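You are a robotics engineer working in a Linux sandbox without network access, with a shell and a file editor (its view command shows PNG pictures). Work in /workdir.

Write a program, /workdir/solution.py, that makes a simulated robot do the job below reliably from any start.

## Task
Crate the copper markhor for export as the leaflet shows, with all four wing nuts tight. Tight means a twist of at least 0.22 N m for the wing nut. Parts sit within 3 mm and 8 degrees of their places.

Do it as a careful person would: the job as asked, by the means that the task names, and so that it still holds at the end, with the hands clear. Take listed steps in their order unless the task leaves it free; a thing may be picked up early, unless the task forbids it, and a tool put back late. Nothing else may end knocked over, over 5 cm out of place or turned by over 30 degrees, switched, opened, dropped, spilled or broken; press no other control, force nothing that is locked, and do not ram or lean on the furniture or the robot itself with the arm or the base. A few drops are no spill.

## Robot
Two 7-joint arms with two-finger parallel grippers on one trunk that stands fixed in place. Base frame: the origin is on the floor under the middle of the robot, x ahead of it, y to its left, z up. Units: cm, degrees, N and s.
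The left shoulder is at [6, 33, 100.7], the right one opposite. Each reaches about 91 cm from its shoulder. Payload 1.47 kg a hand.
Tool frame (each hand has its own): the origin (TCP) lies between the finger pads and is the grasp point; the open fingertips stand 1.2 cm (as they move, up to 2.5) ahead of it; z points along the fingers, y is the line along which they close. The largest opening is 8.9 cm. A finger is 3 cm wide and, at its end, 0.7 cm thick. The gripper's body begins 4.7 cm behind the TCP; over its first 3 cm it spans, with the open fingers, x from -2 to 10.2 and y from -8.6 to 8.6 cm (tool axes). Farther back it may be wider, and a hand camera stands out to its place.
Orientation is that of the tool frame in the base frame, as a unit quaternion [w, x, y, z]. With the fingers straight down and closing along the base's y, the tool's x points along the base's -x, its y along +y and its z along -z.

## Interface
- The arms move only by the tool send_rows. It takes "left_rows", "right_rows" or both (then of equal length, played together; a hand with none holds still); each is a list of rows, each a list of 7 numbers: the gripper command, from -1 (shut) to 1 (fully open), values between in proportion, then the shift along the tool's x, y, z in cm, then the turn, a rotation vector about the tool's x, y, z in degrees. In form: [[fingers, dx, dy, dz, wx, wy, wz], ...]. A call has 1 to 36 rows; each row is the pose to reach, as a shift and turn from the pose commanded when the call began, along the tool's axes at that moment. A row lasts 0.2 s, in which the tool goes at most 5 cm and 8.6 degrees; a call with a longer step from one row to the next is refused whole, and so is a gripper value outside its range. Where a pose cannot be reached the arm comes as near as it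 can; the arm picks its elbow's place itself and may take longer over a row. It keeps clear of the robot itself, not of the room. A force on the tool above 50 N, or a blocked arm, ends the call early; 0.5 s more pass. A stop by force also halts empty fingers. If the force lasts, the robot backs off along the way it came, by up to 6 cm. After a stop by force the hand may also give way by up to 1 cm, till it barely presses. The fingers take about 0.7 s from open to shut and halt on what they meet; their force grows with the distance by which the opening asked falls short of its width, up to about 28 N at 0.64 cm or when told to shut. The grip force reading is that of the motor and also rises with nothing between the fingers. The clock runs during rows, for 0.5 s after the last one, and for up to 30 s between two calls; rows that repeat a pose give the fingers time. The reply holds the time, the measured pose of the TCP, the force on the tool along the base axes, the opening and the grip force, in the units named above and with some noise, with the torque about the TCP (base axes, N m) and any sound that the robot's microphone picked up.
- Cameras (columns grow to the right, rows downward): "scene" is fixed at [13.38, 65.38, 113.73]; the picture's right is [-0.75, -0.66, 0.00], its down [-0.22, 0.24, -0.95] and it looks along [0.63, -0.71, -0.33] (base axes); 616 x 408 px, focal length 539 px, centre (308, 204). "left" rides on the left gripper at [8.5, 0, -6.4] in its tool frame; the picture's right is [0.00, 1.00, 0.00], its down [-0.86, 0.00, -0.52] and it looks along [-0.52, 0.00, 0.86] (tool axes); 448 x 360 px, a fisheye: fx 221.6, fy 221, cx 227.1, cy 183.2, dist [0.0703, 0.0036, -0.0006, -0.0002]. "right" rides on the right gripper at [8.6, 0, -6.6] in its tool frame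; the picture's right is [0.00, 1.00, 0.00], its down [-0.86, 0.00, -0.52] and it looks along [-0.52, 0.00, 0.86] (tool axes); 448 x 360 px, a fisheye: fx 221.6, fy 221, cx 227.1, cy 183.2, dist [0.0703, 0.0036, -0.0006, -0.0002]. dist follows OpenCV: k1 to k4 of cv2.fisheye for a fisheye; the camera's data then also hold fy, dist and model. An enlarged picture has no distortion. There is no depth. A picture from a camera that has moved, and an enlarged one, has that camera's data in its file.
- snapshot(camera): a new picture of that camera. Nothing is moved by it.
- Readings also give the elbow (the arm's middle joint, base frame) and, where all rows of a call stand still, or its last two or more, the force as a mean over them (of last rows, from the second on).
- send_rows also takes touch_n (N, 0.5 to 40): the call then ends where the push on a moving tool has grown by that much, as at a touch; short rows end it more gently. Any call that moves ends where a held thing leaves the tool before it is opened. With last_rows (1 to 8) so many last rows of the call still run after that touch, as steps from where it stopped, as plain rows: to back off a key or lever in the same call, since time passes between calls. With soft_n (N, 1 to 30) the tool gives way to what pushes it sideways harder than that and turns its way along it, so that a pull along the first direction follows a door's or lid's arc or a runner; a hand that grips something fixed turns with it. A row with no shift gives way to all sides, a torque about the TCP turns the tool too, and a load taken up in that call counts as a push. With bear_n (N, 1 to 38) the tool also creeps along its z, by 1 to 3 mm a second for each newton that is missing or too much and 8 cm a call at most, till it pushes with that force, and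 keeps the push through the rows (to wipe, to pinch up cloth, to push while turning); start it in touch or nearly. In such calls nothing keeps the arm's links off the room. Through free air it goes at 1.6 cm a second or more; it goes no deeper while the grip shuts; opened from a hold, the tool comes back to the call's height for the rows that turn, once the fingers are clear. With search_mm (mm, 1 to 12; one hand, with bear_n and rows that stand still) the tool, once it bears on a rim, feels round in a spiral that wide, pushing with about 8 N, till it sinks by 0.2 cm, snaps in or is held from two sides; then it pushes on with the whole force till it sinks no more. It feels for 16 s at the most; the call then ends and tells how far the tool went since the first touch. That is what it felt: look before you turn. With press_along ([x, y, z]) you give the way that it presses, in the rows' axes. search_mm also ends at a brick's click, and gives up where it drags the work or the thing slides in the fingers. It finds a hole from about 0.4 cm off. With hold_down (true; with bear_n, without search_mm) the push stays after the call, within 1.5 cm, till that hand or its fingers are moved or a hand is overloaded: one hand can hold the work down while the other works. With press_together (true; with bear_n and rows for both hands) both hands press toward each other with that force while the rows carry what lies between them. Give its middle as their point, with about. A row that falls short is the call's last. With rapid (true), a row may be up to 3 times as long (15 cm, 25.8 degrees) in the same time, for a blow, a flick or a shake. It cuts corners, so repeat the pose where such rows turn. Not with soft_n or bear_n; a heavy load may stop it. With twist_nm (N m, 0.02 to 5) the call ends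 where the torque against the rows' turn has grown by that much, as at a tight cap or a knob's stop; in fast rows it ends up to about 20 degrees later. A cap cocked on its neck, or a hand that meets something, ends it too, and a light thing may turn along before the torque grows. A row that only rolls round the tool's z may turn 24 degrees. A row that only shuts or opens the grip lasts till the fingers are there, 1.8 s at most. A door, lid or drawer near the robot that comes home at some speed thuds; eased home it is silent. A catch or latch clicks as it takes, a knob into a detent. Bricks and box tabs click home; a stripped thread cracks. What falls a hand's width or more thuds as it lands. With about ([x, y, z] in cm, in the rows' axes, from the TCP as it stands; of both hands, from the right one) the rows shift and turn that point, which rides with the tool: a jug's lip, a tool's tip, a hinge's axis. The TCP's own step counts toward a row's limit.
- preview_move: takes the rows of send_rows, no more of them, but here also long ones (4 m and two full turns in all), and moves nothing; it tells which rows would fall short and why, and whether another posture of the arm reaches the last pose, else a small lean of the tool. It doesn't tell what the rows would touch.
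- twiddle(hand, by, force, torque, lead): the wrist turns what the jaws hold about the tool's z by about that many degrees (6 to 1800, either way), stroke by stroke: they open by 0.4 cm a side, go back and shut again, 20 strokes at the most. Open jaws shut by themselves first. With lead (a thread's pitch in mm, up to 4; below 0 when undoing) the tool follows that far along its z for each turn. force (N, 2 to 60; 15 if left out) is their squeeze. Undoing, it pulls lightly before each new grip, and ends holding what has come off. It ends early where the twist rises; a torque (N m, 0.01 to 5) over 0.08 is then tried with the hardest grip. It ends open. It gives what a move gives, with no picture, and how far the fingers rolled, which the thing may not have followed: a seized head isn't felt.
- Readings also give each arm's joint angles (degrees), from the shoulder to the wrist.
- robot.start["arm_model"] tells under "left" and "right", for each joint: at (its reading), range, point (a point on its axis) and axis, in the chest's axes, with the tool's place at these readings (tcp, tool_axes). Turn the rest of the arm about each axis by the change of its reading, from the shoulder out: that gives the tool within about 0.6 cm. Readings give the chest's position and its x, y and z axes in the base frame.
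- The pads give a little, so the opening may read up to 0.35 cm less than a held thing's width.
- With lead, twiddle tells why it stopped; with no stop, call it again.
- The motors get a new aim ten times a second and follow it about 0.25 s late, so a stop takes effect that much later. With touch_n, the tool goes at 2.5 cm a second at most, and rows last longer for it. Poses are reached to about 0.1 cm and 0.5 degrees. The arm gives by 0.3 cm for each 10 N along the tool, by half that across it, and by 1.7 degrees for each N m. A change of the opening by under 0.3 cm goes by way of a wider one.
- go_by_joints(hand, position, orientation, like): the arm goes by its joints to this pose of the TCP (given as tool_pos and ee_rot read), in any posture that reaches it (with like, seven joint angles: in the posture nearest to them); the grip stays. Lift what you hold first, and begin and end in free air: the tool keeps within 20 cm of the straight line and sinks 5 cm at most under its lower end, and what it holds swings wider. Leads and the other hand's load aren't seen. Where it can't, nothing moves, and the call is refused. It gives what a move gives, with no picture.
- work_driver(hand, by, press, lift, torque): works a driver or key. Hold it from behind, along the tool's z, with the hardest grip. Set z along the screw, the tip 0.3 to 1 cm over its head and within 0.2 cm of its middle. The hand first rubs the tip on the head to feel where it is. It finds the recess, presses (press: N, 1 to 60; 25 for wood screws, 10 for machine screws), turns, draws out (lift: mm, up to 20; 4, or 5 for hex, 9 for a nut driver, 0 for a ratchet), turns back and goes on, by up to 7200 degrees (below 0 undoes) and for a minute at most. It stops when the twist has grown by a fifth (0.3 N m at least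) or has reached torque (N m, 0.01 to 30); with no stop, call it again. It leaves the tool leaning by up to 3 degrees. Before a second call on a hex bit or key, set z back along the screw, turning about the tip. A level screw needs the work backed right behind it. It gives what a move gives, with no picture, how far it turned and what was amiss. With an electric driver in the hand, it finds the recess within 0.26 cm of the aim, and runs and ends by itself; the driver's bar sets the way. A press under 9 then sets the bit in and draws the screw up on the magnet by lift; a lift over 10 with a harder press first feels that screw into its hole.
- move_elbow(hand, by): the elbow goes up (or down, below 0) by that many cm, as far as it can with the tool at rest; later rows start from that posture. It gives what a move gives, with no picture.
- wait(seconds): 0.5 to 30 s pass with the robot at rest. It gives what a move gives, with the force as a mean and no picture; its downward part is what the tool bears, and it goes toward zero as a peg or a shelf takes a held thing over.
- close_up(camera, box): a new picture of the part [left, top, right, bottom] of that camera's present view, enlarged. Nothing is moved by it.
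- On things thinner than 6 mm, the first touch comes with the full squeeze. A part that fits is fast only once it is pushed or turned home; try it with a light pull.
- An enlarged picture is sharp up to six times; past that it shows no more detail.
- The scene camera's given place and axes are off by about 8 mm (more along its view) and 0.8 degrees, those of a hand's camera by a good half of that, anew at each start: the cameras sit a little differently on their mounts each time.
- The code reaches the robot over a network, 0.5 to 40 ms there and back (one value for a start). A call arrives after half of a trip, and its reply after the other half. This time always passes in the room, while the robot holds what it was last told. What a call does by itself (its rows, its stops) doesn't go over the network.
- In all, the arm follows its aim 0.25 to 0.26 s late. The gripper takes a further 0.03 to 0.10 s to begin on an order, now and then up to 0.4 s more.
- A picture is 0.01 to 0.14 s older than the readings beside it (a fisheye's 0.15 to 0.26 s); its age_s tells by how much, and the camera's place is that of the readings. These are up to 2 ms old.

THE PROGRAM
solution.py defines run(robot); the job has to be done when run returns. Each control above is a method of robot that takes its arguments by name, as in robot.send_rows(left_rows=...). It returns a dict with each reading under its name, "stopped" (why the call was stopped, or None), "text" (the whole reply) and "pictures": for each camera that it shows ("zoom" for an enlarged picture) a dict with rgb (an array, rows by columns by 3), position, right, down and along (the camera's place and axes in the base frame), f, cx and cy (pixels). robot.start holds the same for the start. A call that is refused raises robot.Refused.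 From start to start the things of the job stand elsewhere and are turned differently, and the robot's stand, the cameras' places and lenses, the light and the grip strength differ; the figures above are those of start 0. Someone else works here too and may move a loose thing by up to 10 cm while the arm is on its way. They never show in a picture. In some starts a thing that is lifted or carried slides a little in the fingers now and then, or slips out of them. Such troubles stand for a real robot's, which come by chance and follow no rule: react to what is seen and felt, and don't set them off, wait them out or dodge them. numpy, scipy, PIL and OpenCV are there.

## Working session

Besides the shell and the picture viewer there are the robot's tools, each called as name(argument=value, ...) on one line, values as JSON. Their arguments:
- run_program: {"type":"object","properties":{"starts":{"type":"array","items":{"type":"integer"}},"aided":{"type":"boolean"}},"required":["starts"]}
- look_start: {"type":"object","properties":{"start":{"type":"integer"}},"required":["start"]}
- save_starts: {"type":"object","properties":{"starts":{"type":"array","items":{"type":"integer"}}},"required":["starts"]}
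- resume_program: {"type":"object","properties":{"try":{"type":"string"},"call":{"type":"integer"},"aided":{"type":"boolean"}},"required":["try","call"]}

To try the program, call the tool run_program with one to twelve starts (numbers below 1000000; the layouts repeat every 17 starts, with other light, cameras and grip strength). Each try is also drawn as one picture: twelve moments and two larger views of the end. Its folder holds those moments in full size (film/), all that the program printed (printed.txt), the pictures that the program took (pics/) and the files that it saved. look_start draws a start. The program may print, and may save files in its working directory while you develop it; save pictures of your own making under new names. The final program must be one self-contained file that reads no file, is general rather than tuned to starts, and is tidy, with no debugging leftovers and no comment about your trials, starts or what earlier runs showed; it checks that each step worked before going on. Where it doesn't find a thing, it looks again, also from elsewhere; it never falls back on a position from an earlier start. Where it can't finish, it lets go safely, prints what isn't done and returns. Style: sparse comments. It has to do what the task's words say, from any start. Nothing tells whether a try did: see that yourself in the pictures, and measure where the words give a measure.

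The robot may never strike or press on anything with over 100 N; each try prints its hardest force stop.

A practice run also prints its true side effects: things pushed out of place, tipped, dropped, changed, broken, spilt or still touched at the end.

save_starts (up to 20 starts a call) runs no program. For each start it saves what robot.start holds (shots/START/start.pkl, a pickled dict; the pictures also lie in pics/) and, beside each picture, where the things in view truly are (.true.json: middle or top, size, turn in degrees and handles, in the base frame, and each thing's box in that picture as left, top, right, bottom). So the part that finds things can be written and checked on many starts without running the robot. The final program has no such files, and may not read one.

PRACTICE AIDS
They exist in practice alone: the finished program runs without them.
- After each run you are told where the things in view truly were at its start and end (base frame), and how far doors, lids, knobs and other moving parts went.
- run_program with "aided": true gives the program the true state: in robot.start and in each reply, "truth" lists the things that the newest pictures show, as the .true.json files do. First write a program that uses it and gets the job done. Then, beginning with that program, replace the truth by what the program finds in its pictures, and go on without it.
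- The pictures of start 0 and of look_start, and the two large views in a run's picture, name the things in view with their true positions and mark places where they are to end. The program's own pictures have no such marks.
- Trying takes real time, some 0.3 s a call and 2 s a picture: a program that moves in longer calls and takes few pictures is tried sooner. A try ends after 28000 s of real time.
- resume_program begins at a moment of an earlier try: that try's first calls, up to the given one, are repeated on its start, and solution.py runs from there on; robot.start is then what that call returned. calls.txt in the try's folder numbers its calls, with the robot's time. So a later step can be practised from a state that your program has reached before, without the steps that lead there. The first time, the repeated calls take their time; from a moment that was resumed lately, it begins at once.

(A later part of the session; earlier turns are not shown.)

```bash
cd /workdir; cat src/f_bench.py
```

```text
# ---------------------------------------------------------------- finding things

MARKHOR_REST = pose((0, 0, 2.0)) @ inverse(pose(turn=(5.66, 3.03, 0)))
COUNTS = {"lid": 1, "foam": 1, "markhor": 1, "post": 4, "long slat": 4, "short slat": 4, "wing nut": 4}
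LEAST_SCORE = {"pallet": 0.25, "lid": 0.3, "foam": 0.3, "markhor": 0.5, "post": 0.3, "long slat": 0.48,
               "short slat": 0.5, "wing nut": 0.27}
CLEAR_SHARE = dict.fromkeys(COUNTS, 0.7) | {"markhor": 0.47, "foam": 0.55, "lid": 0.55, "wing nut": 0.75}
CELL = {"wing nut": 0.1, "lid": 0.3, "markhor": 0.25}
STANDPOINTS = (-0.45, 0.2), (0.35, 0.2), (0, -0.45), (0, 0.7), (-0.7, -0.5), (0.6, -0.5)
FREE = 0.6, 0.6, 0.6, 8, 8, 8
NUT_SLACK = 0.3, 0.15, 0.08, 1, 2, 10
TABLE_DEPTH = -27.5, 21


def level_slack(T):
    """The freedom of a thing that rests on something, in its own axes."""
    R = abs(T[:3, :3].T)
    return np.r_[R @ (0.6, 0.6, 0.05), R @ (0, 0, 5)]


def standing(kind):
    return MARKHOR_REST if kind == "markhor" else np.eye(4)


def ways_to_lie(kind):
    """Poses in which a part may end after a fall: on the table, on other things or leaning on them."""
    floors = {"foam": (0, FLOOR), "markhor": (0, FLOOR, 3.6), "post": (0, FLOOR), "lid": (0, 1.2, LID_TOP),
              "wing nut": (0, LID_TOP)}.get(kind, (0, FLOOR, FLOOR + TIER))
    fallen = {"post": [((0, 90, 0), floor) for floor in (0, 2.4, 4)] + [((0, 60, 0), 0)],
              "wing nut": [((tilt, 0, 0), floor) for tilt in (90, 122) for floor in floors]}.get(kind, [])
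    if "slat" in kind:
        fallen = [((90, 0, 0), floor) for floor in (0, 0.9, 2.4, 3.7, 6.5)] + [((45, 0, 0), 0), ((89, 10, -10), 0)]
    return [lifted(standing(kind), floor) for floor in floors] + [SHAPES[kind].resting(*way) for way in fallen]


class Bench:
    """What stands where, and the looking that finds it out."""

    def __init__(self, robot):
        self.rig = Rig(robot)
        self.left, self.right = self.rig.arms["left"], self.rig.arms["right"]
        self.table = self.crate = self.home = self.bias = None
        self.loose, self.built = [], []

    def other(self, arm):
        return self.right if arm is self.left else self.left

    def nearer_arm(self, point):
        return min(self.left, self.right, key=lambda arm: norm(arm.shoulder[:2] - point[:2]))

    def things(self, but=None):
        for thing in self.built:
            thing.pose = self.crate @ thing.place
        return [t for t in (Thing("pallet", self.crate), *self.built, *self.loose) if t is not but]

    def fitted(self, kind):
        return [thing for thing in self.built if thing.kind == kind]

    def missing(self, kind):
        return COUNTS[kind] - sum(t.kind == kind for t in self.things())

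    def screens(self, near, but=None):
        return [(t.shape.boxes, t.pose) for t in self.things(but) if apart(t.pose, near) < 22]

    def aloft(self, arm, T):
        """The pose, raised so that the hand is clear of everything on the table."""
        lowest = apply(T, corners_of(hand_boxes(OPEN)))[:, 2].min()
        return arm.reachable(lifted(T, max(self.table + 17 - lowest, 0)))

    def rise(self, arm):
        high = self.aloft(arm, arm.pose)
        if high[2, 3] > arm.pose[2, 3] + 1:
            arm.travel(high)

    def park(self, arm):
        """Out of the way, with the hand's camera on the middle of the table."""
        rest = moved(pointing(125 * arm.sign, -35), arm.shoulder + [32, 0, 0])
        if apart(arm.pose, rest) > 2 and not arm.held:
            if self.table:
                self.rise(arm)
            arm.swing(rest)
            arm.jaws(OPEN)

    def fly(self, arm, goal, opening=OPEN):
        """Takes the empty hand to the pose, by way of free air."""
        self.rise(arm)
        high = self.aloft(arm, goal)
        arm.swing(high)
        arm.jaws(opening)
        if apart(high, goal) > 0.1:
            arm.travel(goal)

    def look(self, arm, point, distance, azimuth=0, tilt=31, lean=0):
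        self.park(self.other(arm))
        self.fly(arm, self.aloft(arm, arm.viewpoint(point, distance, azimuth, tilt, lean)) if self.built else
                 arm.reachable(arm.viewpoint(point, distance, azimuth, tilt, lean)))
        self.rig.rest()

    def find_pallet(self):
        """Finds the pallet and the table's height."""
        self.park(self.left)
        arm, views = self.right, []
        for x, y in (66, -12), (54, 2), (74, -28), (70, 10):
            arm.swing(moved(pointing(0, 31), (x, y, arm.shoulder[2])))
            self.rig.rest()
            views.append(arm.camera.take())
            if len(views) < 2:
                continue
            chart = Chart(views, (72, -4), (26, 30), 0.3)
            found = [next(chart.candidates("pallet", flat(z=z), 1)) for z in arm.shoulder[2] - np.arange(21, 33, 1.5)]
            score, T = max(found, key=lambda one: one[0])
            note("pallet", score, T)  #D
            if score > LEAST_SCORE["pallet"]:
                self.table, self.crate = T[2, 3], flat(*T[:3, 3], wrap(yaw_of(T), 180))
                return
        raise Trouble("the pallet was not found")

    def calibrate(self, arm):
        """Learns from the pallet how the hand's camera sits, and its colours; gives the pallet's pose."""
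        pallet, views = SHAPES["pallet"], []
        for azimuth, tilt, lean in (0, 31, 0), (0, 52, 0), (-50, 35, 0), (50, 20, -22), (-20, 45, 15), (25, 40, 0):
            self.look(arm, apply(self.crate, (0, 0, 3)), 28, arm.sign * azimuth, tilt, arm.sign * lean)
            views.append(arm.camera.take(apply(self.crate, 0.8 * pallet.corners)))
            if len(views) < 4:
                continue
            arm.camera.error, T = np.eye(4), self.crate
            for reach in 1.3, 0.4:
                T, shares = fit(pallet, T, views, (1, 1, 1, 0, 0, 2), reach, mount=(0.6, 0.6, 1, 0.6, 0.6, 0.6))
            note("calibrate", arm.side, T, shares, arm.camera.error)  #D
            if shares.mean() > 0.75:
                deck = apply(T, np.dstack([*np.mgrid[-4:5, -6:7], np.full((9, 13), FLOOR)]))
                colour = np.median(views[0].sample(views[0].pixels(deck)).reshape(-1, 3), 0)
                arm.camera.gain = arm.camera.gain * np.float32([185, 158, 98]) / colour
                return T
        raise Trouble(f"the {arm.side} camera could not be set up on the pallet")

    def overlaps(self, thing, axes=3):
        """Whether the thing would lie in a known one or, with two axes, over it."""
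        inner = apply(thing.pose, thing.shape.inner)
        gaps = np.min([other.gap(inner, axes) for other in self.things(thing)], 0)
        twin = any(t.kind == thing.kind == "wing nut" and norm(t.middle - thing.middle) < 2 for t in self.things(thing))
        return twin or np.mean(gaps < (0.2 if axes == 3 else 0.5)) > 0.3

    def possible(self, thing):
        """Whether the thing could lie so: on the table or on something, and in nothing."""
        hull = apply(thing.pose, thing.shape.hull[:, :3])
        height = (hull[:, 2] - thing.shape.hull[:, 3]).min() - self.table
        if height < -0.6 or not TABLE_DEPTH[0] < apply(inverse(self.home), thing.middle)[0] < TABLE_DEPTH[1]:
            return False
        borne = height < 1.3 or any(other.gap(hull).min() < 1 for other in self.things(thing))
        return borne and not self.overlaps(thing)

    def overview(self, arm, middle, half, standpoints, zoom=False):
        area, views = [(middle[0] + i * half[0], middle[1] + j * half[1], self.table) for i in SIGNS for j in SIGNS], []
        for dx, dy in standpoints:
            self.look(arm, (middle[0] + dx * half[0], middle[1] + arm.sign * dy * half[1], self.table), 36)
            views.append(arm.camera.take(area if zoom else None))
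        return views

    def survey(self, arm, kinds, middle, half):
        """Adds the parts of these kinds that stand in the area."""
        views = []
        for standpoints in STANDPOINTS[:3], STANDPOINTS[3:]:
            if any(self.missing(kind) for kind in kinds):
                views += self.overview(arm, middle, half, standpoints)
            for kind in filter(self.missing, kinds):
                chart = Chart(views, middle, half, CELL.get(kind, 0.15))
                for score, T in chart.candidates(kind, lifted(standing(kind), self.table), 18):
                    thing = Thing(kind, T)
                    if score > LEAST_SCORE[kind] and self.missing(kind) and not self.overlaps(thing, 2):
                        thing.pose, shares = fit(thing.shape, T, views, level_slack(T), 0.4)
                        note("found", kind, score, shares.mean(), thing.pose)  #D
                        if shares.mean() > (0.3 if kind == "wing nut" else 0.36):
                            self.loose.append(thing)

    def guesses(self, views, kind, middle, half, hints):
        """Unknown parts of the kind that the views may show, however they lie, with their worth; the best first."""
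        screens = [(thing.shape.boxes, thing.pose) for thing in self.things() if thing not in self.loose]
        chart, found = Chart(views, middle[:2], half, CELL.get(kind, 0.15), screens), []
        things = [Thing(kind, hint.pose, True) for hint in hints if hint.kind == kind]
        for rest in ways_to_lie(kind):
            likely = (Thing(kind, T, True) for score, T in chart.candidates(kind, lifted(rest, self.table), 50)
                      if score > LEAST_SCORE[kind] / 3)
            things += itertools.islice(filter(self.possible, likely), 3)
        for thing in things:
            screens = self.screens(thing.pose)
            thing.pose, shares = fit(thing.shape, thing.pose, views, FREE, 0.7, screens)
            if len(shares) > 1 and self.possible(thing):
                purity = np.mean([view.purity(thing.shape, thing.pose, screens) for view in views])
                found.append((shares.mean() * min(purity + 0.3, 1), thing))
        return sorted(found, key=lambda guess: -guess[0])

    def worth_needed(self, guess):
        """Among other wooden parts a false post or slat finds edges too."""
        if guess.kind not in ("post", "long slat", "short slat"):
            return CLEAR_SHARE[guess.kind]
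        hull = apply(guess.pose, guess.shape.hull[:, :3])
        near = [thing for thing in self.things() if np.mean(thing.gap(hull) < 1.5) > 0.1]
        return max([0.7 if thing in self.loose else 0.8 for thing in near], default=0.6)

    def examine(self, arm, guess):
        """Looks closely where a part seems to be, and adds what is there."""
        middle, views = guess.middle, []
        radius = norm(np.ptp(guess.shape.bounds, axis=0)) / 2 + 1.5
        for azimuth, tilt, lean in (0, 31, 0), (0, 58, 0), (35, 35, 22):
            self.look(arm, middle, 27, arm.bearing(middle) + arm.sign * azimuth, tilt, arm.sign * lean)
            views.append(arm.camera.take(middle + radius * np.r_[np.eye(3), -np.eye(3)]))
        for worth, thing in self.guesses(views, guess.kind, middle, (radius + 2,) * 2, [guess])[:1]:
            note("examine", thing.kind, worth, thing.middle, tilt_of(thing.pose))  #D
            [show(view, thing.kind, thing.pose, tag=str(k)) for k, view in enumerate(views[:2])]  #D
            if worth > self.worth_needed(thing):
                self.loose.append(thing)

    def hunt(self, point, hints=()):
        """Looks round the point for what has moved or is missing."""
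        arm, half = self.nearer_arm(point), (18, 18)
        views = self.overview(arm, point, half, STANDPOINTS[:3], zoom=True)
        for thing in [t for t in self.loose if norm(t.middle[:2] - point[:2]) < 16]:
            screens = self.screens(thing.pose, thing)
            if fit(thing.shape, thing.pose, views, level_slack(thing.pose), 0.4, screens)[1].max() < 0.5:
                note("gone", thing.kind, thing.middle)  #D
                self.loose.remove(thing)
                hints = [*hints, thing]
        for kind in filter(self.missing, COUNTS):
            seen = []
            for worth, guess in self.guesses(views, kind, point, half, hints):
                fresh = all(norm(guess.middle - middle) > 2 for middle in seen) and not self.overlaps(guess)
                if worth > 0.3 and fresh and len(seen) < 3 + self.missing(kind) and self.missing(kind):
                    note("guess", kind, worth, guess.middle, tilt_of(guess.pose))  #D
                    seen.append(guess.middle)
                    self.examine(arm, guess)

    def check(self, arm, thing):
        """Measures a loose part from where the hand is, and so sees that it is still there."""
        self.rig.rest()
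        view = arm.camera.take(apply(thing.pose, thing.shape.corners))
        screens = self.screens(thing.pose, thing)
        T, (share,) = fit(thing.shape, thing.pose, [view], level_slack(thing.pose), 0.6, screens)
        note("check", thing.kind, share, inverse(thing.pose) @ T)  #D
        show(view, thing.kind, T)  #D
        if share < 0.8 * CLEAR_SHARE[thing.kind]:
            raise Trouble(f"the {thing.kind} is not where it was")
        if thing.kind == "wing nut" and thing.upright:
            T, share = trace(CLOSE_NUT, T, view, (0.2, 0.2, 0, 0, 0, 5), screens)
            note("traced", share, inverse(thing.pose) @ T)  #D
        thing.pose = T

    def fit_crate(self, arm, slack, before=None, bias=np.eye(4)):
        shape = SHAPES["pallet"]
        for thing in self.built:
            if thing.kind not in ("markhor", "wing nut"):
                shape = shape.joined(thing.shape, thing.place, seen=thing.kind in ("post", "lid"))
        view = arm.camera.take(apply(self.crate, shape.corners))
        view.given = bias @ view.given
        screens = [(before.shape.boxes, before.pose)] if before else []
        T, share = refit(shape, self.crate, [view], slack, 0.55, screens)
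        note("crate", arm.side, share, T)  #D
        show(view, shape, T, screens)  #D
        if share < (0.34 if before else 0.42):
            raise Trouble("the crate is not where it was")
        return T

    def level(self, T):
        """The crate's pose as it stands on the table."""
        return flat(*T[:2, 3], np.clip(T[2, 3], self.table - 0.12, self.table + 0.12), yaw_of(T))

    def look_at_crate(self, arm):
        """Measures the crate from above, where it may also have moved or sit on something."""
        middle = apply(self.crate, (0, 0, 4))
        self.look(arm, middle, 28, tilt=38)
        try:
            T = self.fit_crate(arm, (0.5, 0.5, 0.3, 1, 1, 2))
        except Trouble:
            chart = Chart(self.overview(arm, middle, (20, 20), STANDPOINTS[:3]), middle[:2], (22, 22), 0.3)
            kind, place = ("lid", flat(0, 0, LID_SEAT, 90)) if self.fitted("lid") else ("pallet", np.eye(4))
            T = next(chart.candidates(kind, lifted(place, self.table), 1))[1] @ inverse(place)
            yaw = yaw_of(self.crate)
            self.crate = flat(*T[:3, 3], yaw + wrap(yaw_of(T) - yaw, 180))
            self.look(arm, apply(self.crate, (0, 0, 4)), 28, tilt=38)
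            T = self.fit_crate(arm, (0.5, 0.5, 0.3, 1, 1, 2))
        self.crate = T
        if SHAPES["pallet"].misfit(T, self.level(T))[2] < 0.35:
            self.crate = self.level(T)
            self.measure_crate(arm)

    def measure_crate(self, arm, before=None):
        self.crate = self.level(self.fit_crate(arm, (0.5, 0.5, 0.1, 0, 0, 2), before))

    def watch(self, arm, before=None):
        """Measures the crate from both hands, and so how their cameras differ."""
        self.measure_crate(arm, before)
        self.bias = self.crate @ inverse(self.fit_crate(self.other(arm), (0.5,) * 6, before))

    def both_views(self, arm, thing, close):
        """Pictures of a part at the crate from both hands. From close by, only the parked one sees the crate whole."""
        self.rig.rest()
        if close:
            self.crate = self.fit_crate(self.other(arm), (0.5, 0.5, 0, 0, 0, 2), thing, self.bias)
        else:
            self.watch(arm, thing)
        views = [hand.camera.take(apply(thing.pose, thing.shape.corners)) for hand in (arm, self.other(arm))]
        views[1].given = self.bias @ views[1].given
        return views

    def find_rod(self, view, rod, nut):
        """Makes the crate agree with where the view, past the nut, shows this rod."""
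        screens = [(nut.shape.boxes + [-0.12, 0.12], nut.pose)]
        T, share = trace(ROD, rod, view, (0.25, 0.25, 0, 0, 0, 0), screens)
        note("rod", share, (T - rod)[:3, 3])  #D
        show(view, ROD, T, screens, "rod")  #D
        if share > 0.6:
            self.crate = moved(self.crate, (T - rod)[:3, 3])

    def sight(self, thing, views, slack, others=(), least=0.7):
        """Measures a part at the crate; tells whether it was seen."""
        screens, clear = self.screens(thing.pose, thing), CLEAR_SHARE[thing.kind]
        if thing.kind == "wing nut":
            T, share = trace(CLOSE_NUT, thing.pose, views[0], NUT_SLACK)
        else:
            T, share = refit(thing.shape, thing.pose, views, slack, clear, screens, others)
        note("sight", thing.kind, share, inverse(thing.pose) @ T)  #D
        [show(view, thing.kind, T, screens) for view in views]  #D
        if share > least * clear:
            thing.pose = T
        return share > least * clear
```

```bash
cd /workdir; cat src/c_vision.py src/d_find.py src/b_parts.py
```

```text
# ---------------------------------------------------------------- pictures

class View:
    """One picture. The camera's mounting error is kept apart, as it is learnt later."""

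    def __init__(self, picture, camera, screens):
        self.camera, self.screens = camera, screens
        self.image = cv2.GaussianBlur(picture["rgb"].astype(np.float32), (0, 0), 0.8)
        self.given = camera_pose(picture)
        self.focal = np.array([picture["f"], picture.get("fy", picture["f"])])
        self.centre = np.array([picture["cx"], picture["cy"]]) - 0.5
        self.dist = picture.get("dist")

    @property
    def pose(self):
        return self.given @ self.camera.error

    @property
    def eye(self):
        return self.pose[:3, 3]

    def pixels(self, points, place=None):
        C = apply(inverse(self.pose if place is None else place), points)
        if self.dist is None:
            return C[..., :2] / np.maximum(C[..., 2:], 1e-3) * self.focal + self.centre
        angle = np.arctan2(norm(C[..., :2]), C[..., 2])
        bent = angle * np.polyval([*self.dist[::-1], 1], angle ** 2)
        return unit(C[..., :2]) * bent[..., None] * self.focal + self.centre

    def shows(self, points, screens=(), border=4):
        uv = self.pixels(points)
        seen = ((uv > border) & (uv < np.array(self.image.shape[1::-1]) - 1 - border)).all(1)
        for boxes, T in [*self.screens, *screens]:
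            back = inverse(T)
            seen[seen] = ~hidden(apply(back, points[seen]), apply(back, self.eye), boxes)
        return seen

    def sample(self, uv):
        uv = uv.astype(np.float32)
        rgb = cv2.remap(self.image, uv[..., 0], uv[..., 1], cv2.INTER_LINEAR, borderMode=cv2.BORDER_REPLICATE)
        return rgb * self.camera.gain

    def purity(self, shape, T, screens):
        """How much of the shape's inside has its colour."""
        points = apply(T, shape.inner)
        points = points[self.shows(points, screens)]
        return shape.colour(self.sample(self.pixels(points)[None])).mean() if len(points) else 0.5

    def agreement(self, points, ways, blur):
        """How well the picture's edges at these points run along these ways, from 0 to 1."""
        uv = self.pixels(points).astype(np.float32)
        u, v = np.split(unit(self.pixels(points + 0.01 * ways) - uv), 2, axis=-1)
        image = cv2.GaussianBlur(self.image * self.camera.gain, (0, 0), blur) * blur / 8
        gu, gv = (cv2.remap(cv2.Sobel(image, -1, 1 - k, k), uv[..., 0], uv[..., 1], cv2.INTER_LINEAR) for k in (0, 1))
        across, lengthwise = norm(gu * v - gv * u), norm(gu * u + gv * v)
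        return np.maximum(across - lengthwise, 0) / (across + lengthwise + 2)

    def match(self, shape, T, reach, screens):
        """Pairs the visible outline with the nearest clear colour steps across it."""
        local, ways = shape.outline(apply(inverse(T), self.eye))
        points = apply(T, local)
        uv = self.pixels(points)
        ways = (self.pixels(apply(T, local + 0.01 * ways)) - uv) / 0.01
        scale = self.focal[0] / norm(points - self.eye)
        keep = self.shows(points, screens) & (norm(ways) > 0.3 * scale)
        if keep.sum() < 3:
            return None
        local, uv, ways, scale = local[keep], uv[keep], unit(ways[keep]), scale[keep]
        normal = ways[:, ::-1] * [-1, 1]
        span = max(reach * np.median(scale), 2)
        steps = np.arange(-int(span) - 3, int(span) + 4)
        across = uv[:, None] + steps[:, None] * normal[:, None]
        profile = sum(self.sample(across + k * ways[:, None]) for k in (-2, 0, 2)) / 3
        if shape.colour is copper:
            profile = 100 * copper(profile)
            slope = np.maximum(profile[:, 2:] - profile[:, :-2], 0) / 2
        else:
            slope = norm(profile[:, 2:] - profile[:, :-2]) / 2
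        a, b, c = slope[:, :-2], slope[:, 1:-1], slope[:, 2:]
        offset = steps[2:-2] + 0.5 * (a - c) / np.minimum(a - 2 * b + c, -1e-6)
        peak = np.where((b >= a) & (b > c) & (abs(offset) < span), b, 0)
        expected = 0
        if reach > 0.2:
            expected, span = best_shift(b / (b + 12), uv, normal, span)[:, None], max(span / 4, 2)
        peak *= abs(offset - expected) < span
        best = np.arange(len(uv)), np.argmax(np.sqrt(peak) * np.exp(-((offset - expected) / span) ** 2), 1)
        weight = np.where(peak[best] > 2, np.minimum(peak[best] / 10, 1), 0)
        return local, uv + normal * np.where(weight > 0, offset[best], 0)[:, None], normal, scale, weight


def best_shift(strength, uv, normal, span):
    """The slide, turn and growth in the picture that lays most of the outline on edges, as offsets across it."""
    arm = uv - uv.mean(0)
    arm /= norm(arm).max()
    modes = np.c_[normal, (arm[:, ::-1] * [-1, 1] * normal).sum(1), (arm * normal).sum(1)]
    slides, turns = np.linspace(-span, span, 2 * min(int(span), 9) + 1), np.linspace(-0.6, 0.6, 7) * span
    motions = np.stack(np.meshgrid(slides, slides, turns, turns), -1).reshape(-1, 4).astype(np.float32)
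    strength = cv2.blur(strength, (int(span / 8) | 1, 1))
    middle = strength.shape[1] // 2
    some = np.arange(0, len(uv), len(uv) // 150 + 1)
    index = np.clip((motions @ modes[some].T.astype(np.float32) + (middle + 0.5)).astype(np.int32), 0, 2 * middle)
    votes = strength[some, index].mean(1) * (1 - 0.05 * (norm(motions) / span) ** 2)
    return modes @ motions[votes.argmax()]


def camera_pose(picture):
    U, _, V = np.linalg.svd(np.array([picture[k] for k in ("right", "down", "along")], float).T)
    T = pose(picture["position"])
    T[:3, :3] = U @ V
    return T


def fit(shape, T, views, slack, reach=0.5, screens=(), mount=(0,) * 6):
    """Lays the shape's edges on the pictures, from T on, within the slack (its own axes).

    Gives the pose and, for each picture that shows enough, the share of the outline that was found.
    With mount, the slack of the camera's place, the camera's error is put right as well.
    """
    slack = np.r_[slack, mount].astype(float)
    free = np.flatnonzero(slack > 0.01)
    x = np.zeros(12)
    camera = views[0].camera
    error = camera.error
    for span in [reach, *(r for r in (0.6, 0.3) if r < reach), 0.16, 0.12, 0.1]:
        pairs = [(v, v.match(shape, T @ pose(x[:3], x[3:6]), span, screens)) for v in views]
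        pairs = [(v, m) for v, m in pairs if m]
        weight = np.concatenate([m[4] for _, m in pairs] + [[]])
        if np.count_nonzero(weight) < 10:
            camera.error = error
            return T, np.zeros(1)

        def misses(x):
            camera.error = error @ pose(x[6:9], x[9:])
            now = T @ pose(x[:3], x[3:6])
            return np.concatenate([((v.pixels(apply(now, local)) - uv) * normal).sum(1) / scale
                                   for v, (local, uv, normal, scale, _) in pairs])

        start = misses(x)
        J = np.stack([(misses(x + 1e-3 * np.eye(12)[i]) - start) / 1e-3 for i in free], 1)
        step = np.zeros(len(free))
        for k in range(12):
            miss = start + J @ step
            spread = max(2.2 * np.median(abs(miss[weight > 0])), 0.025, 2 * span * 0.6 ** k)
            w = weight / (1 + (miss / spread) ** 2) ** 2 / 0.1 ** 2
            step = -np.linalg.solve(J.T @ (J * w[:, None]) + np.diag(slack[free] ** -2),
                                    J.T @ (w * start) + x[free] / slack[free] ** 2)
        x[free] += step
        miss = misses(x)
    close = np.maximum(0.07, 0.7 / np.concatenate([m[3] for _, m in pairs]))
    counts = [len(m[0]) for _, m in pairs]
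    hits = np.split((abs(miss) < close) & (weight > 0), np.cumsum(counts)[:-1])
    return T @ pose(x[:3], x[3:6]), np.array([h.mean() for h in hits if len(h) > max(counts) / 5])


def refit(shape, T, views, slack, enough, screens=(), others=()):
    """Fits from T, and while too little is found from other poses; gives the best, and its share."""
    dice = np.random.default_rng(0)
    jolts = (dice.normal(0, slack) * min(k / 2, 2) for k in range(8))
    best, shares = fit(shape, T, views, slack, 0.6, screens)
    note("   shares", shares)  #D
    share = np.sqrt(shares.min() * shares.max())
    for start in [*others, *(T @ pose(jolt[:3], jolt[3:]) for jolt in jolts)]:
        if share > enough:
            break
        start, _ = fit(shape, start, views, 2 * np.array(slack), 1.3, screens)
        found, shares = fit(shape, start, views, slack, 0.4, screens)
        if np.sqrt(shares.min() * shares.max()) > share + 0.05:
            best, share = found, np.sqrt(shares.min() * shares.max())
    return best, share


def trace(shape, T, view, slack, screens=()):
    """For small, shiny things: tries many poses round T and closes in on the best; gives it, and its share."""
    dice, slack, x = np.random.default_rng(0), np.add(slack, 1e-6), np.zeros((1, 6))
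    for spread, blur in (1, 4), (0.4, 3), (0.2, 2), (0.1, 1.5), (0.04, 1.2):
        best = T @ pose(x[0, :3], x[0, 3:])
        local, ways = shape.outline(apply(inverse(best), view.eye))
        seen = view.shows(apply(best, local), screens)
        if seen.mean() < 0.3:
            return T, 0
        x = np.r_[x, dice.choice(x, 2000) + dice.normal(0, spread * slack, (2000, 6))]
        turns = (T[:3, :3] @ Rotation.from_rotvec(np.radians(x[:, 3:])).as_matrix()).transpose(0, 2, 1)
        shares = view.agreement(local[seen] @ turns + apply(T, x[:, None, :3]), ways[seen] @ turns, blur).mean(1) / 0.6
        order = np.argsort(norm(x / slack) ** 2 / 60 - shares)
        x = x[order[:40]]
    return T @ pose(x[0, :3], x[0, 3:]), shares[order[0]]


class Chart:
    """Several views laid flat on level planes, where edges at that height coincide."""

    def __init__(self, views, middle, half, cell=0.15, screens=()):
        self.views, self.cell, self.layers = views, cell, {}
        self.screens = [(boxes + [[-0.3, 0.3], [-0.3, 0.3], [0, 0]], T) for boxes, T in screens]
        axes = [np.arange(m - h, m + h, cell) for m, h in zip(middle, half)]
        self.grid = np.stack(np.meshgrid(*axes, indexing="ij"), -1)

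    def layer(self, z):
        """Edge strength in twelve directions, and each view's colours and coverage."""
        if z not in self.layers:
            size = self.grid.shape[1::-1]
            coarse = np.insert(cv2.resize(self.grid, None, fx=0.25, fy=0.25), 2, z, axis=2)
            edges, colours, seen = 0, [], []
            for view in self.views:
                shown = view.shows(coarse.reshape(-1, 3), self.screens).reshape(coarse.shape[:2])
                seen.append(cv2.resize(shown.astype(np.float32), size))
                colours.append(view.sample(cv2.resize(view.pixels(coarse), size)))
                gx, gy = (cv2.Sobel(np.log(colours[-1] + 25), -1, k, 1 - k) / 8 / self.cell for k in (0, 1))
                xx, xy, yy = (gx * gx).sum(2), (gx * gy).sum(2), (gy * gy).sum(2)
                a = np.radians(np.arange(0, 180, 15, dtype=np.float32))[:, None, None]
                power = np.sin(a) ** 2 * xx - np.sin(2 * a) * xy + np.cos(a) ** 2 * yy
                edges = edges + seen[-1] * np.maximum(2 * power - xx - yy, 0) / (xx + yy + 0.6)
            self.layers[z] = edges / np.maximum(sum(seen), 1.3), colours, seen
        return self.layers[z]

    def colour(self, z, test):
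        _, colours, seen = self.layer(z)
        return sum(test(c) * s for c, s in zip(colours, seen)) / np.maximum(sum(seen), 1)

    def gather(self, image, points):
        """For each cell, the sum of the image over these points around it."""
        steps = np.round(points / self.cell).astype(int)
        border = abs(steps).max()
        wide, (rows, columns) = np.pad(image, border), image.shape
        return sum(wide[i:i + rows, j:j + columns] for i, j in steps + border)

    def scores(self, kind, rest, yaws):
        """For each yaw, a map of how well the kind's upper edges and colour fit there."""
        shape = SHAPES[kind]
        eye = apply(inverse(rest), rest[:3, 3] + [0, 0, 99])
        if shape.colour is copper:
            body, rim = shape.balls[abs(shape.balls[:, 2]) < 1.2, :3], 1.25 * shape.outline(eye)[0]
            red = self.colour(rest[2, 3], copper)
            for yaw in yaws:
                yield sum(weight * self.gather(red, apply(flat(yaw=yaw) @ rest, points)[:, :2]) / len(points)
                          for weight, points in ((1, body), (-0.3, rim)))
            return
        edges = shape.edges[~hidden(shape.edges[:, :3] + shape.edges[:, 6:], eye, shape.boxes)]
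        points, ways, out = apply(rest, edges[:, :3]), edges[:, 3:6] @ rest[:3, :3].T, edges[:, 6:] @ rest[:3, :3].T
        top = (out[:, 2] > -0.012) & (abs(ways[:, 2]) < 0.5) & (points[:, 2] < rest[2, 3] + 9)
        points, ways, out = points[top], ways[top], out[top]
        levels = np.round(points[:, 2] * 4) / 4
        main = levels == max(set(levels), key=list(levels).count)
        colour = self.colour(levels[main][0], shape.colour)
        for yaw in yaws:
            turned, inner = (apply(flat(yaw=yaw), p)[:, :2] for p in (points, (points - 12 * out)[main]))
            bins = np.round((np.degrees(np.arctan2(ways[:, 1], ways[:, 0])) + yaw) / 15).astype(int) % 12
            score = sum(self.gather(self.layer(z)[0][b], turned[(levels == z) & (bins == b)])
                        for z, b in set(zip(levels, bins)))
            yield score / len(points) * self.gather(colour, inner) / len(inner)

    def candidates(self, kind, rest, count):
        """The likeliest poses of the kind, with their scores: the rest pose, turned about the upright and shifted."""
        shape = SHAPES[kind]
        extent = abs(apply(rest, shape.corners)[:, :2]).max(0)
        period = next(yaw for yaw in (90, 180, 360) for turn in shape.turns
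                      if np.allclose(flat(yaw=yaw) @ rest, rest @ turn, atol=0.05))
        yaws = np.linspace(0, period, int(period / min(170 * self.cell / norm(extent), 15)), endpoint=False)
        best, turn = np.zeros(self.grid.shape[:2], np.float32), np.zeros(self.grid.shape[:2])
        for yaw, score in zip(yaws, self.scores(kind, rest, yaws)):
            turn[score > best] = yaw
            best = np.maximum(best, score)
        for _ in range(count):
            cell = np.unravel_index(best.argmax(), best.shape)
            T = flat(*self.grid[cell], 0, turn[cell])
            yield float(best[cell]), T @ rest
            near = abs((self.grid - self.grid[cell]) @ T[:2, :2]) < np.maximum(extent, 0.9)
            best[near.all(2)] = 0


# ---------------------------------------------------------------- the kit

ROD_X, ROD_Y, ROD_TOP = 6.35, 9.34, 11.73
FLOOR, RIM, TIER = 2.2, 2.8, 3.7
LID_SEAT, LID_THICK = FLOOR + 2 * TIER, 0.9
LID_TOP = LID_SEAT + LID_THICK
SIGNS = (-1, 1)
CORNERS = [(i * ROD_X, j * ROD_Y) for i in SIGNS for j in SIGNS]


def copper(rgb):
    red = (rgb[..., 0] - rgb[..., 1]) / (rgb[..., 0] + rgb[..., 1] + 20)
    return np.clip(np.maximum((red - 0.02) / 0.18, (rgb[..., 0] + rgb[..., 2] - 370) / 40), 0, 1)


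def wood(rgb):
    return np.clip((rgb[..., 1] - rgb[..., 2]) / (rgb[..., 1] + rgb[..., 2] + 20) / 0.1, 0, 1)


def grey(rgb):
    return np.clip(2 - np.ptp(rgb, axis=-1) / (rgb.sum(-1) + 60) / 0.06, 0, 1)


def slat_shape(half):
    tabs = [[i * half, i * (half - 1.54), -0.29, 0.29, 0, TIER] for i in SIGNS]
    return Shape([[-half, half, -0.29, 0.29, 0.52, TIER - 0.52], *tabs], height=TIER, colour=wood)


def pallet_shape():
    a, b, wall = 8.19, 11.17, 0.47
    rim = [box for i in SIGNS for box in ([i * a, i * (a - wall), -b, b, FLOOR, RIM],
                                          [-a, a, i * b, i * (b - wall), FLOOR, RIM])]
    return Shape(rim, rings=[(x, y, ROD_TOP, 0.19) for x, y in CORNERS],
                 limbs=[((x, y, 3, 0.29), (x, y, ROD_TOP - 0.3, 0.29)) for x, y in CORNERS],
                 cover=[[-a, a, -b, b, 0, FLOOR]], step=0.5, colour=wood)


def bench_shape():
    """The low blocks round the pallet's place: its cleats and the rails of the slat racks."""
    cleats = [[-4.9, 4.9, j * 11.4, j * 12.2] for j in SIGNS]
    cleats += [[i * 8.4, i * 9.2, j * 8.5, j * 11] for i in SIGNS for j in SIGNS]
    rails = [[x - 6.8, x + 6.8, y + j * half - 0.4, y + j * half + 0.4]
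             for x, y, half in ((3.2, 30, 7.8), (-14.2, 36.5, 4.8)) for j in SIGNS]
    return Shape([[*block, 0, 0.9] for block in cleats + rails], step=0.4)


def markhor_shape():
    chains = [
        [(-2.41, 2.38, 0, 1.26), (-0.45, 2.65, -0.12, 1.13), (0.92, 2.45, -0.11, 1.32)],
        [(1.56, 1.32, 0.09, 0.75), (2.04, 0.33, 0, 0.64), (2.32, -0.59, -0.06, 0.65)],
        [(2.29, -0.78, -0.08, 0.78), (2.97, -0.72, -0.22, 0.59), (3.88, -0.47, -0.2, 0.31)],
        [(2.41, 3.21, -0.19, 0.39), (2.8, 2.16, -0.25, 0.45), (3.0, 1.17, -0.23, 0.54), (3.09, 0.19, -0.2, 0.52)],
        [(2.0, 2.7, -0.1, 0.6), (2.3, 1.5, -0.1, 0.7), (2.6, 0.3, -0.1, 0.6)],
        [(-2.59, 3.0, -0.04, 0.69), (-2.93, 2.11, -0.04, 0.73)],
        [(-3.39, 1.79, 0.09, 0.31), (-4.14, 1.1, 0.11, 0.1)],
        [(1.25, 3.61, 0.58, 0.46), (1.04, 5.43, 0.57, 0.23), (0.78, 6.72, 0.56, 0.19), (0.99, 7.44, 0.52, 0.21)],
        [(1.6, 3.61, -0.89, 0.43), (2.17, 5.44, -1.08, 0.23), (2.16, 6.85, -1.12, 0.19), (2.34, 7.45, -1.05, 0.2)],
        [(-2.03, 3.47, 0.69, 0.67), (-1.92, 4.17, 0.72, 0.47), (-2.67, 5.36, 0.75, 0.22), (-2.16, 7.45, 0.68, 0.19)],
        [(-2.42, 3.31, -0.72, 0.57), (-2.49, 4.21, -0.74, 0.43), (-3.49, 5.25, -0.74, 0.23), (-3.0, 7.39, -0.85, 0.2)],
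        [(2.16, -1.67, 0.16, 0.24), (1.71, -4.13, 1.15, 0.24), (1.0, -7.03, 2.72, 0.05)],
        [(2.2, -1.61, -0.34, 0.25), (1.57, -4.05, -1.18, 0.22), (0.8, -7.15, -2.51, 0.07)]]
    return Shape(limbs=[pair for chain in chains for pair in zip(chain, chain[1:])],
                 step=0.25, period=360, colour=copper)


def nut_shape(close=False):
    """From close by, the bore and the wings' ends show as well."""
    wing = (0.95, 0.08), (1.68, 1.1), (1.58, 1.76), (1.15, 1.76), (0.7, 0.93)
    rings = [(0, 0, 0.86, 0.62), (0, 0, 0.86, 0.41)]
    lines = [((i * xa, j * 0.135, za), (i * xb, j * 0.135, zb)) for i in SIGNS for j in SIGNS
             for (xa, za), (xb, zb) in zip(wing, wing[1:])]
    if close:
        rings.append((0, 0, 0.77, 0.33))
        lines += [((i * x, y, z), (i * x, y + 0.06, z)) for i in SIGNS for x, z in wing[2:4]
                  for y in (-0.12, -0.06, 0, 0.06)]
    plates = [[i * a, i * b, -0.11, 0.11, low, high] for i in SIGNS
              for a, b, low, high in ((0.6, 1.1, 0.35, 0.85), (0.9, 1.4, 0.75, 1.25), (1.15, 1.58, 1.0, 1.7))]
    hub = [-0.45, 0.45, -0.45, 0.45, 0, 0.75]
    return Shape(rings=rings, lines=lines, cover=[hub, *plates], step=0.2 if close else 0.1, colour=grey)


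SHAPES = {
    "bench": bench_shape(),
    "pallet": pallet_shape(),
    "foam": Shape([[-5.37, 5.37, -2.78, 2.78, 0, 1.95],
                   *[[i * 5.37, i * 4.73, -2.78, 2.78, 0, 3.26] for i in SIGNS]], colour=grey),
    "markhor": markhor_shape(),
    "post": Shape([[-0.68, 0.68, -0.68, 0.68, 0, 7.4],
                   *[[i * 0.38, i * 1.28, j * 0.38, j * 1.28, 0, 7.4] for i in SIGNS for j in SIGNS]],
                  rings=[(0, 0, 7.4, 0.36), (0, 0, -0.03, 0.36)], step=0.25, period=90, height=7.4, colour=wood),
    "long slat": slat_shape(8.6),
    "short slat": slat_shape(5.6),
    "lid": Shape([[-10.66, 10.66, -7.67, 7.67, 0, LID_THICK], [-5.3, 5.3, -1.36, 1.36, 0, 2.4]],
                 rings=[(y, x, LID_THICK, 0.37) for x, y in CORNERS], step=0.5, colour=wood),
    "handle": Shape([[-5.3, 5.3, -1.36, 1.36, LID_THICK + 0.2, 2.4]]),
    "wing nut": nut_shape(),
}
CLOSE_NUT = nut_shape(close=True)
ROD = Shape(rings=[(0, 0, ROD_TOP - 0.15, 0.2), (0, 0, ROD_TOP - 0.26, 0.3), (0, 0, LID_TOP - 0.1, 0.38)], step=0.1,
            limbs=[((0, 0, LID_TOP + 0.1, 0.3), (0, 0, ROD_TOP - 0.27, 0.3))],
            cover=[[-0.2, 0.2, -0.2, 0.2, LID_TOP, ROD_TOP - 0.27]])


class Thing:
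    def __init__(self, kind, T, strayed=False):
        self.kind, self.pose, self.strayed = kind, T, strayed
        self.shape, self.place = SHAPES[kind], None

    @property
    def middle(self):
        return apply(self.pose, self.shape.middle)

    @property
    def upright(self):
        return min(tilt_of(self.pose @ turn) for turn in self.shape.turns) < 15

    def gap(self, points, axes=3):
        return self.shape.gap(apply(inverse(self.pose), points), axes)
```

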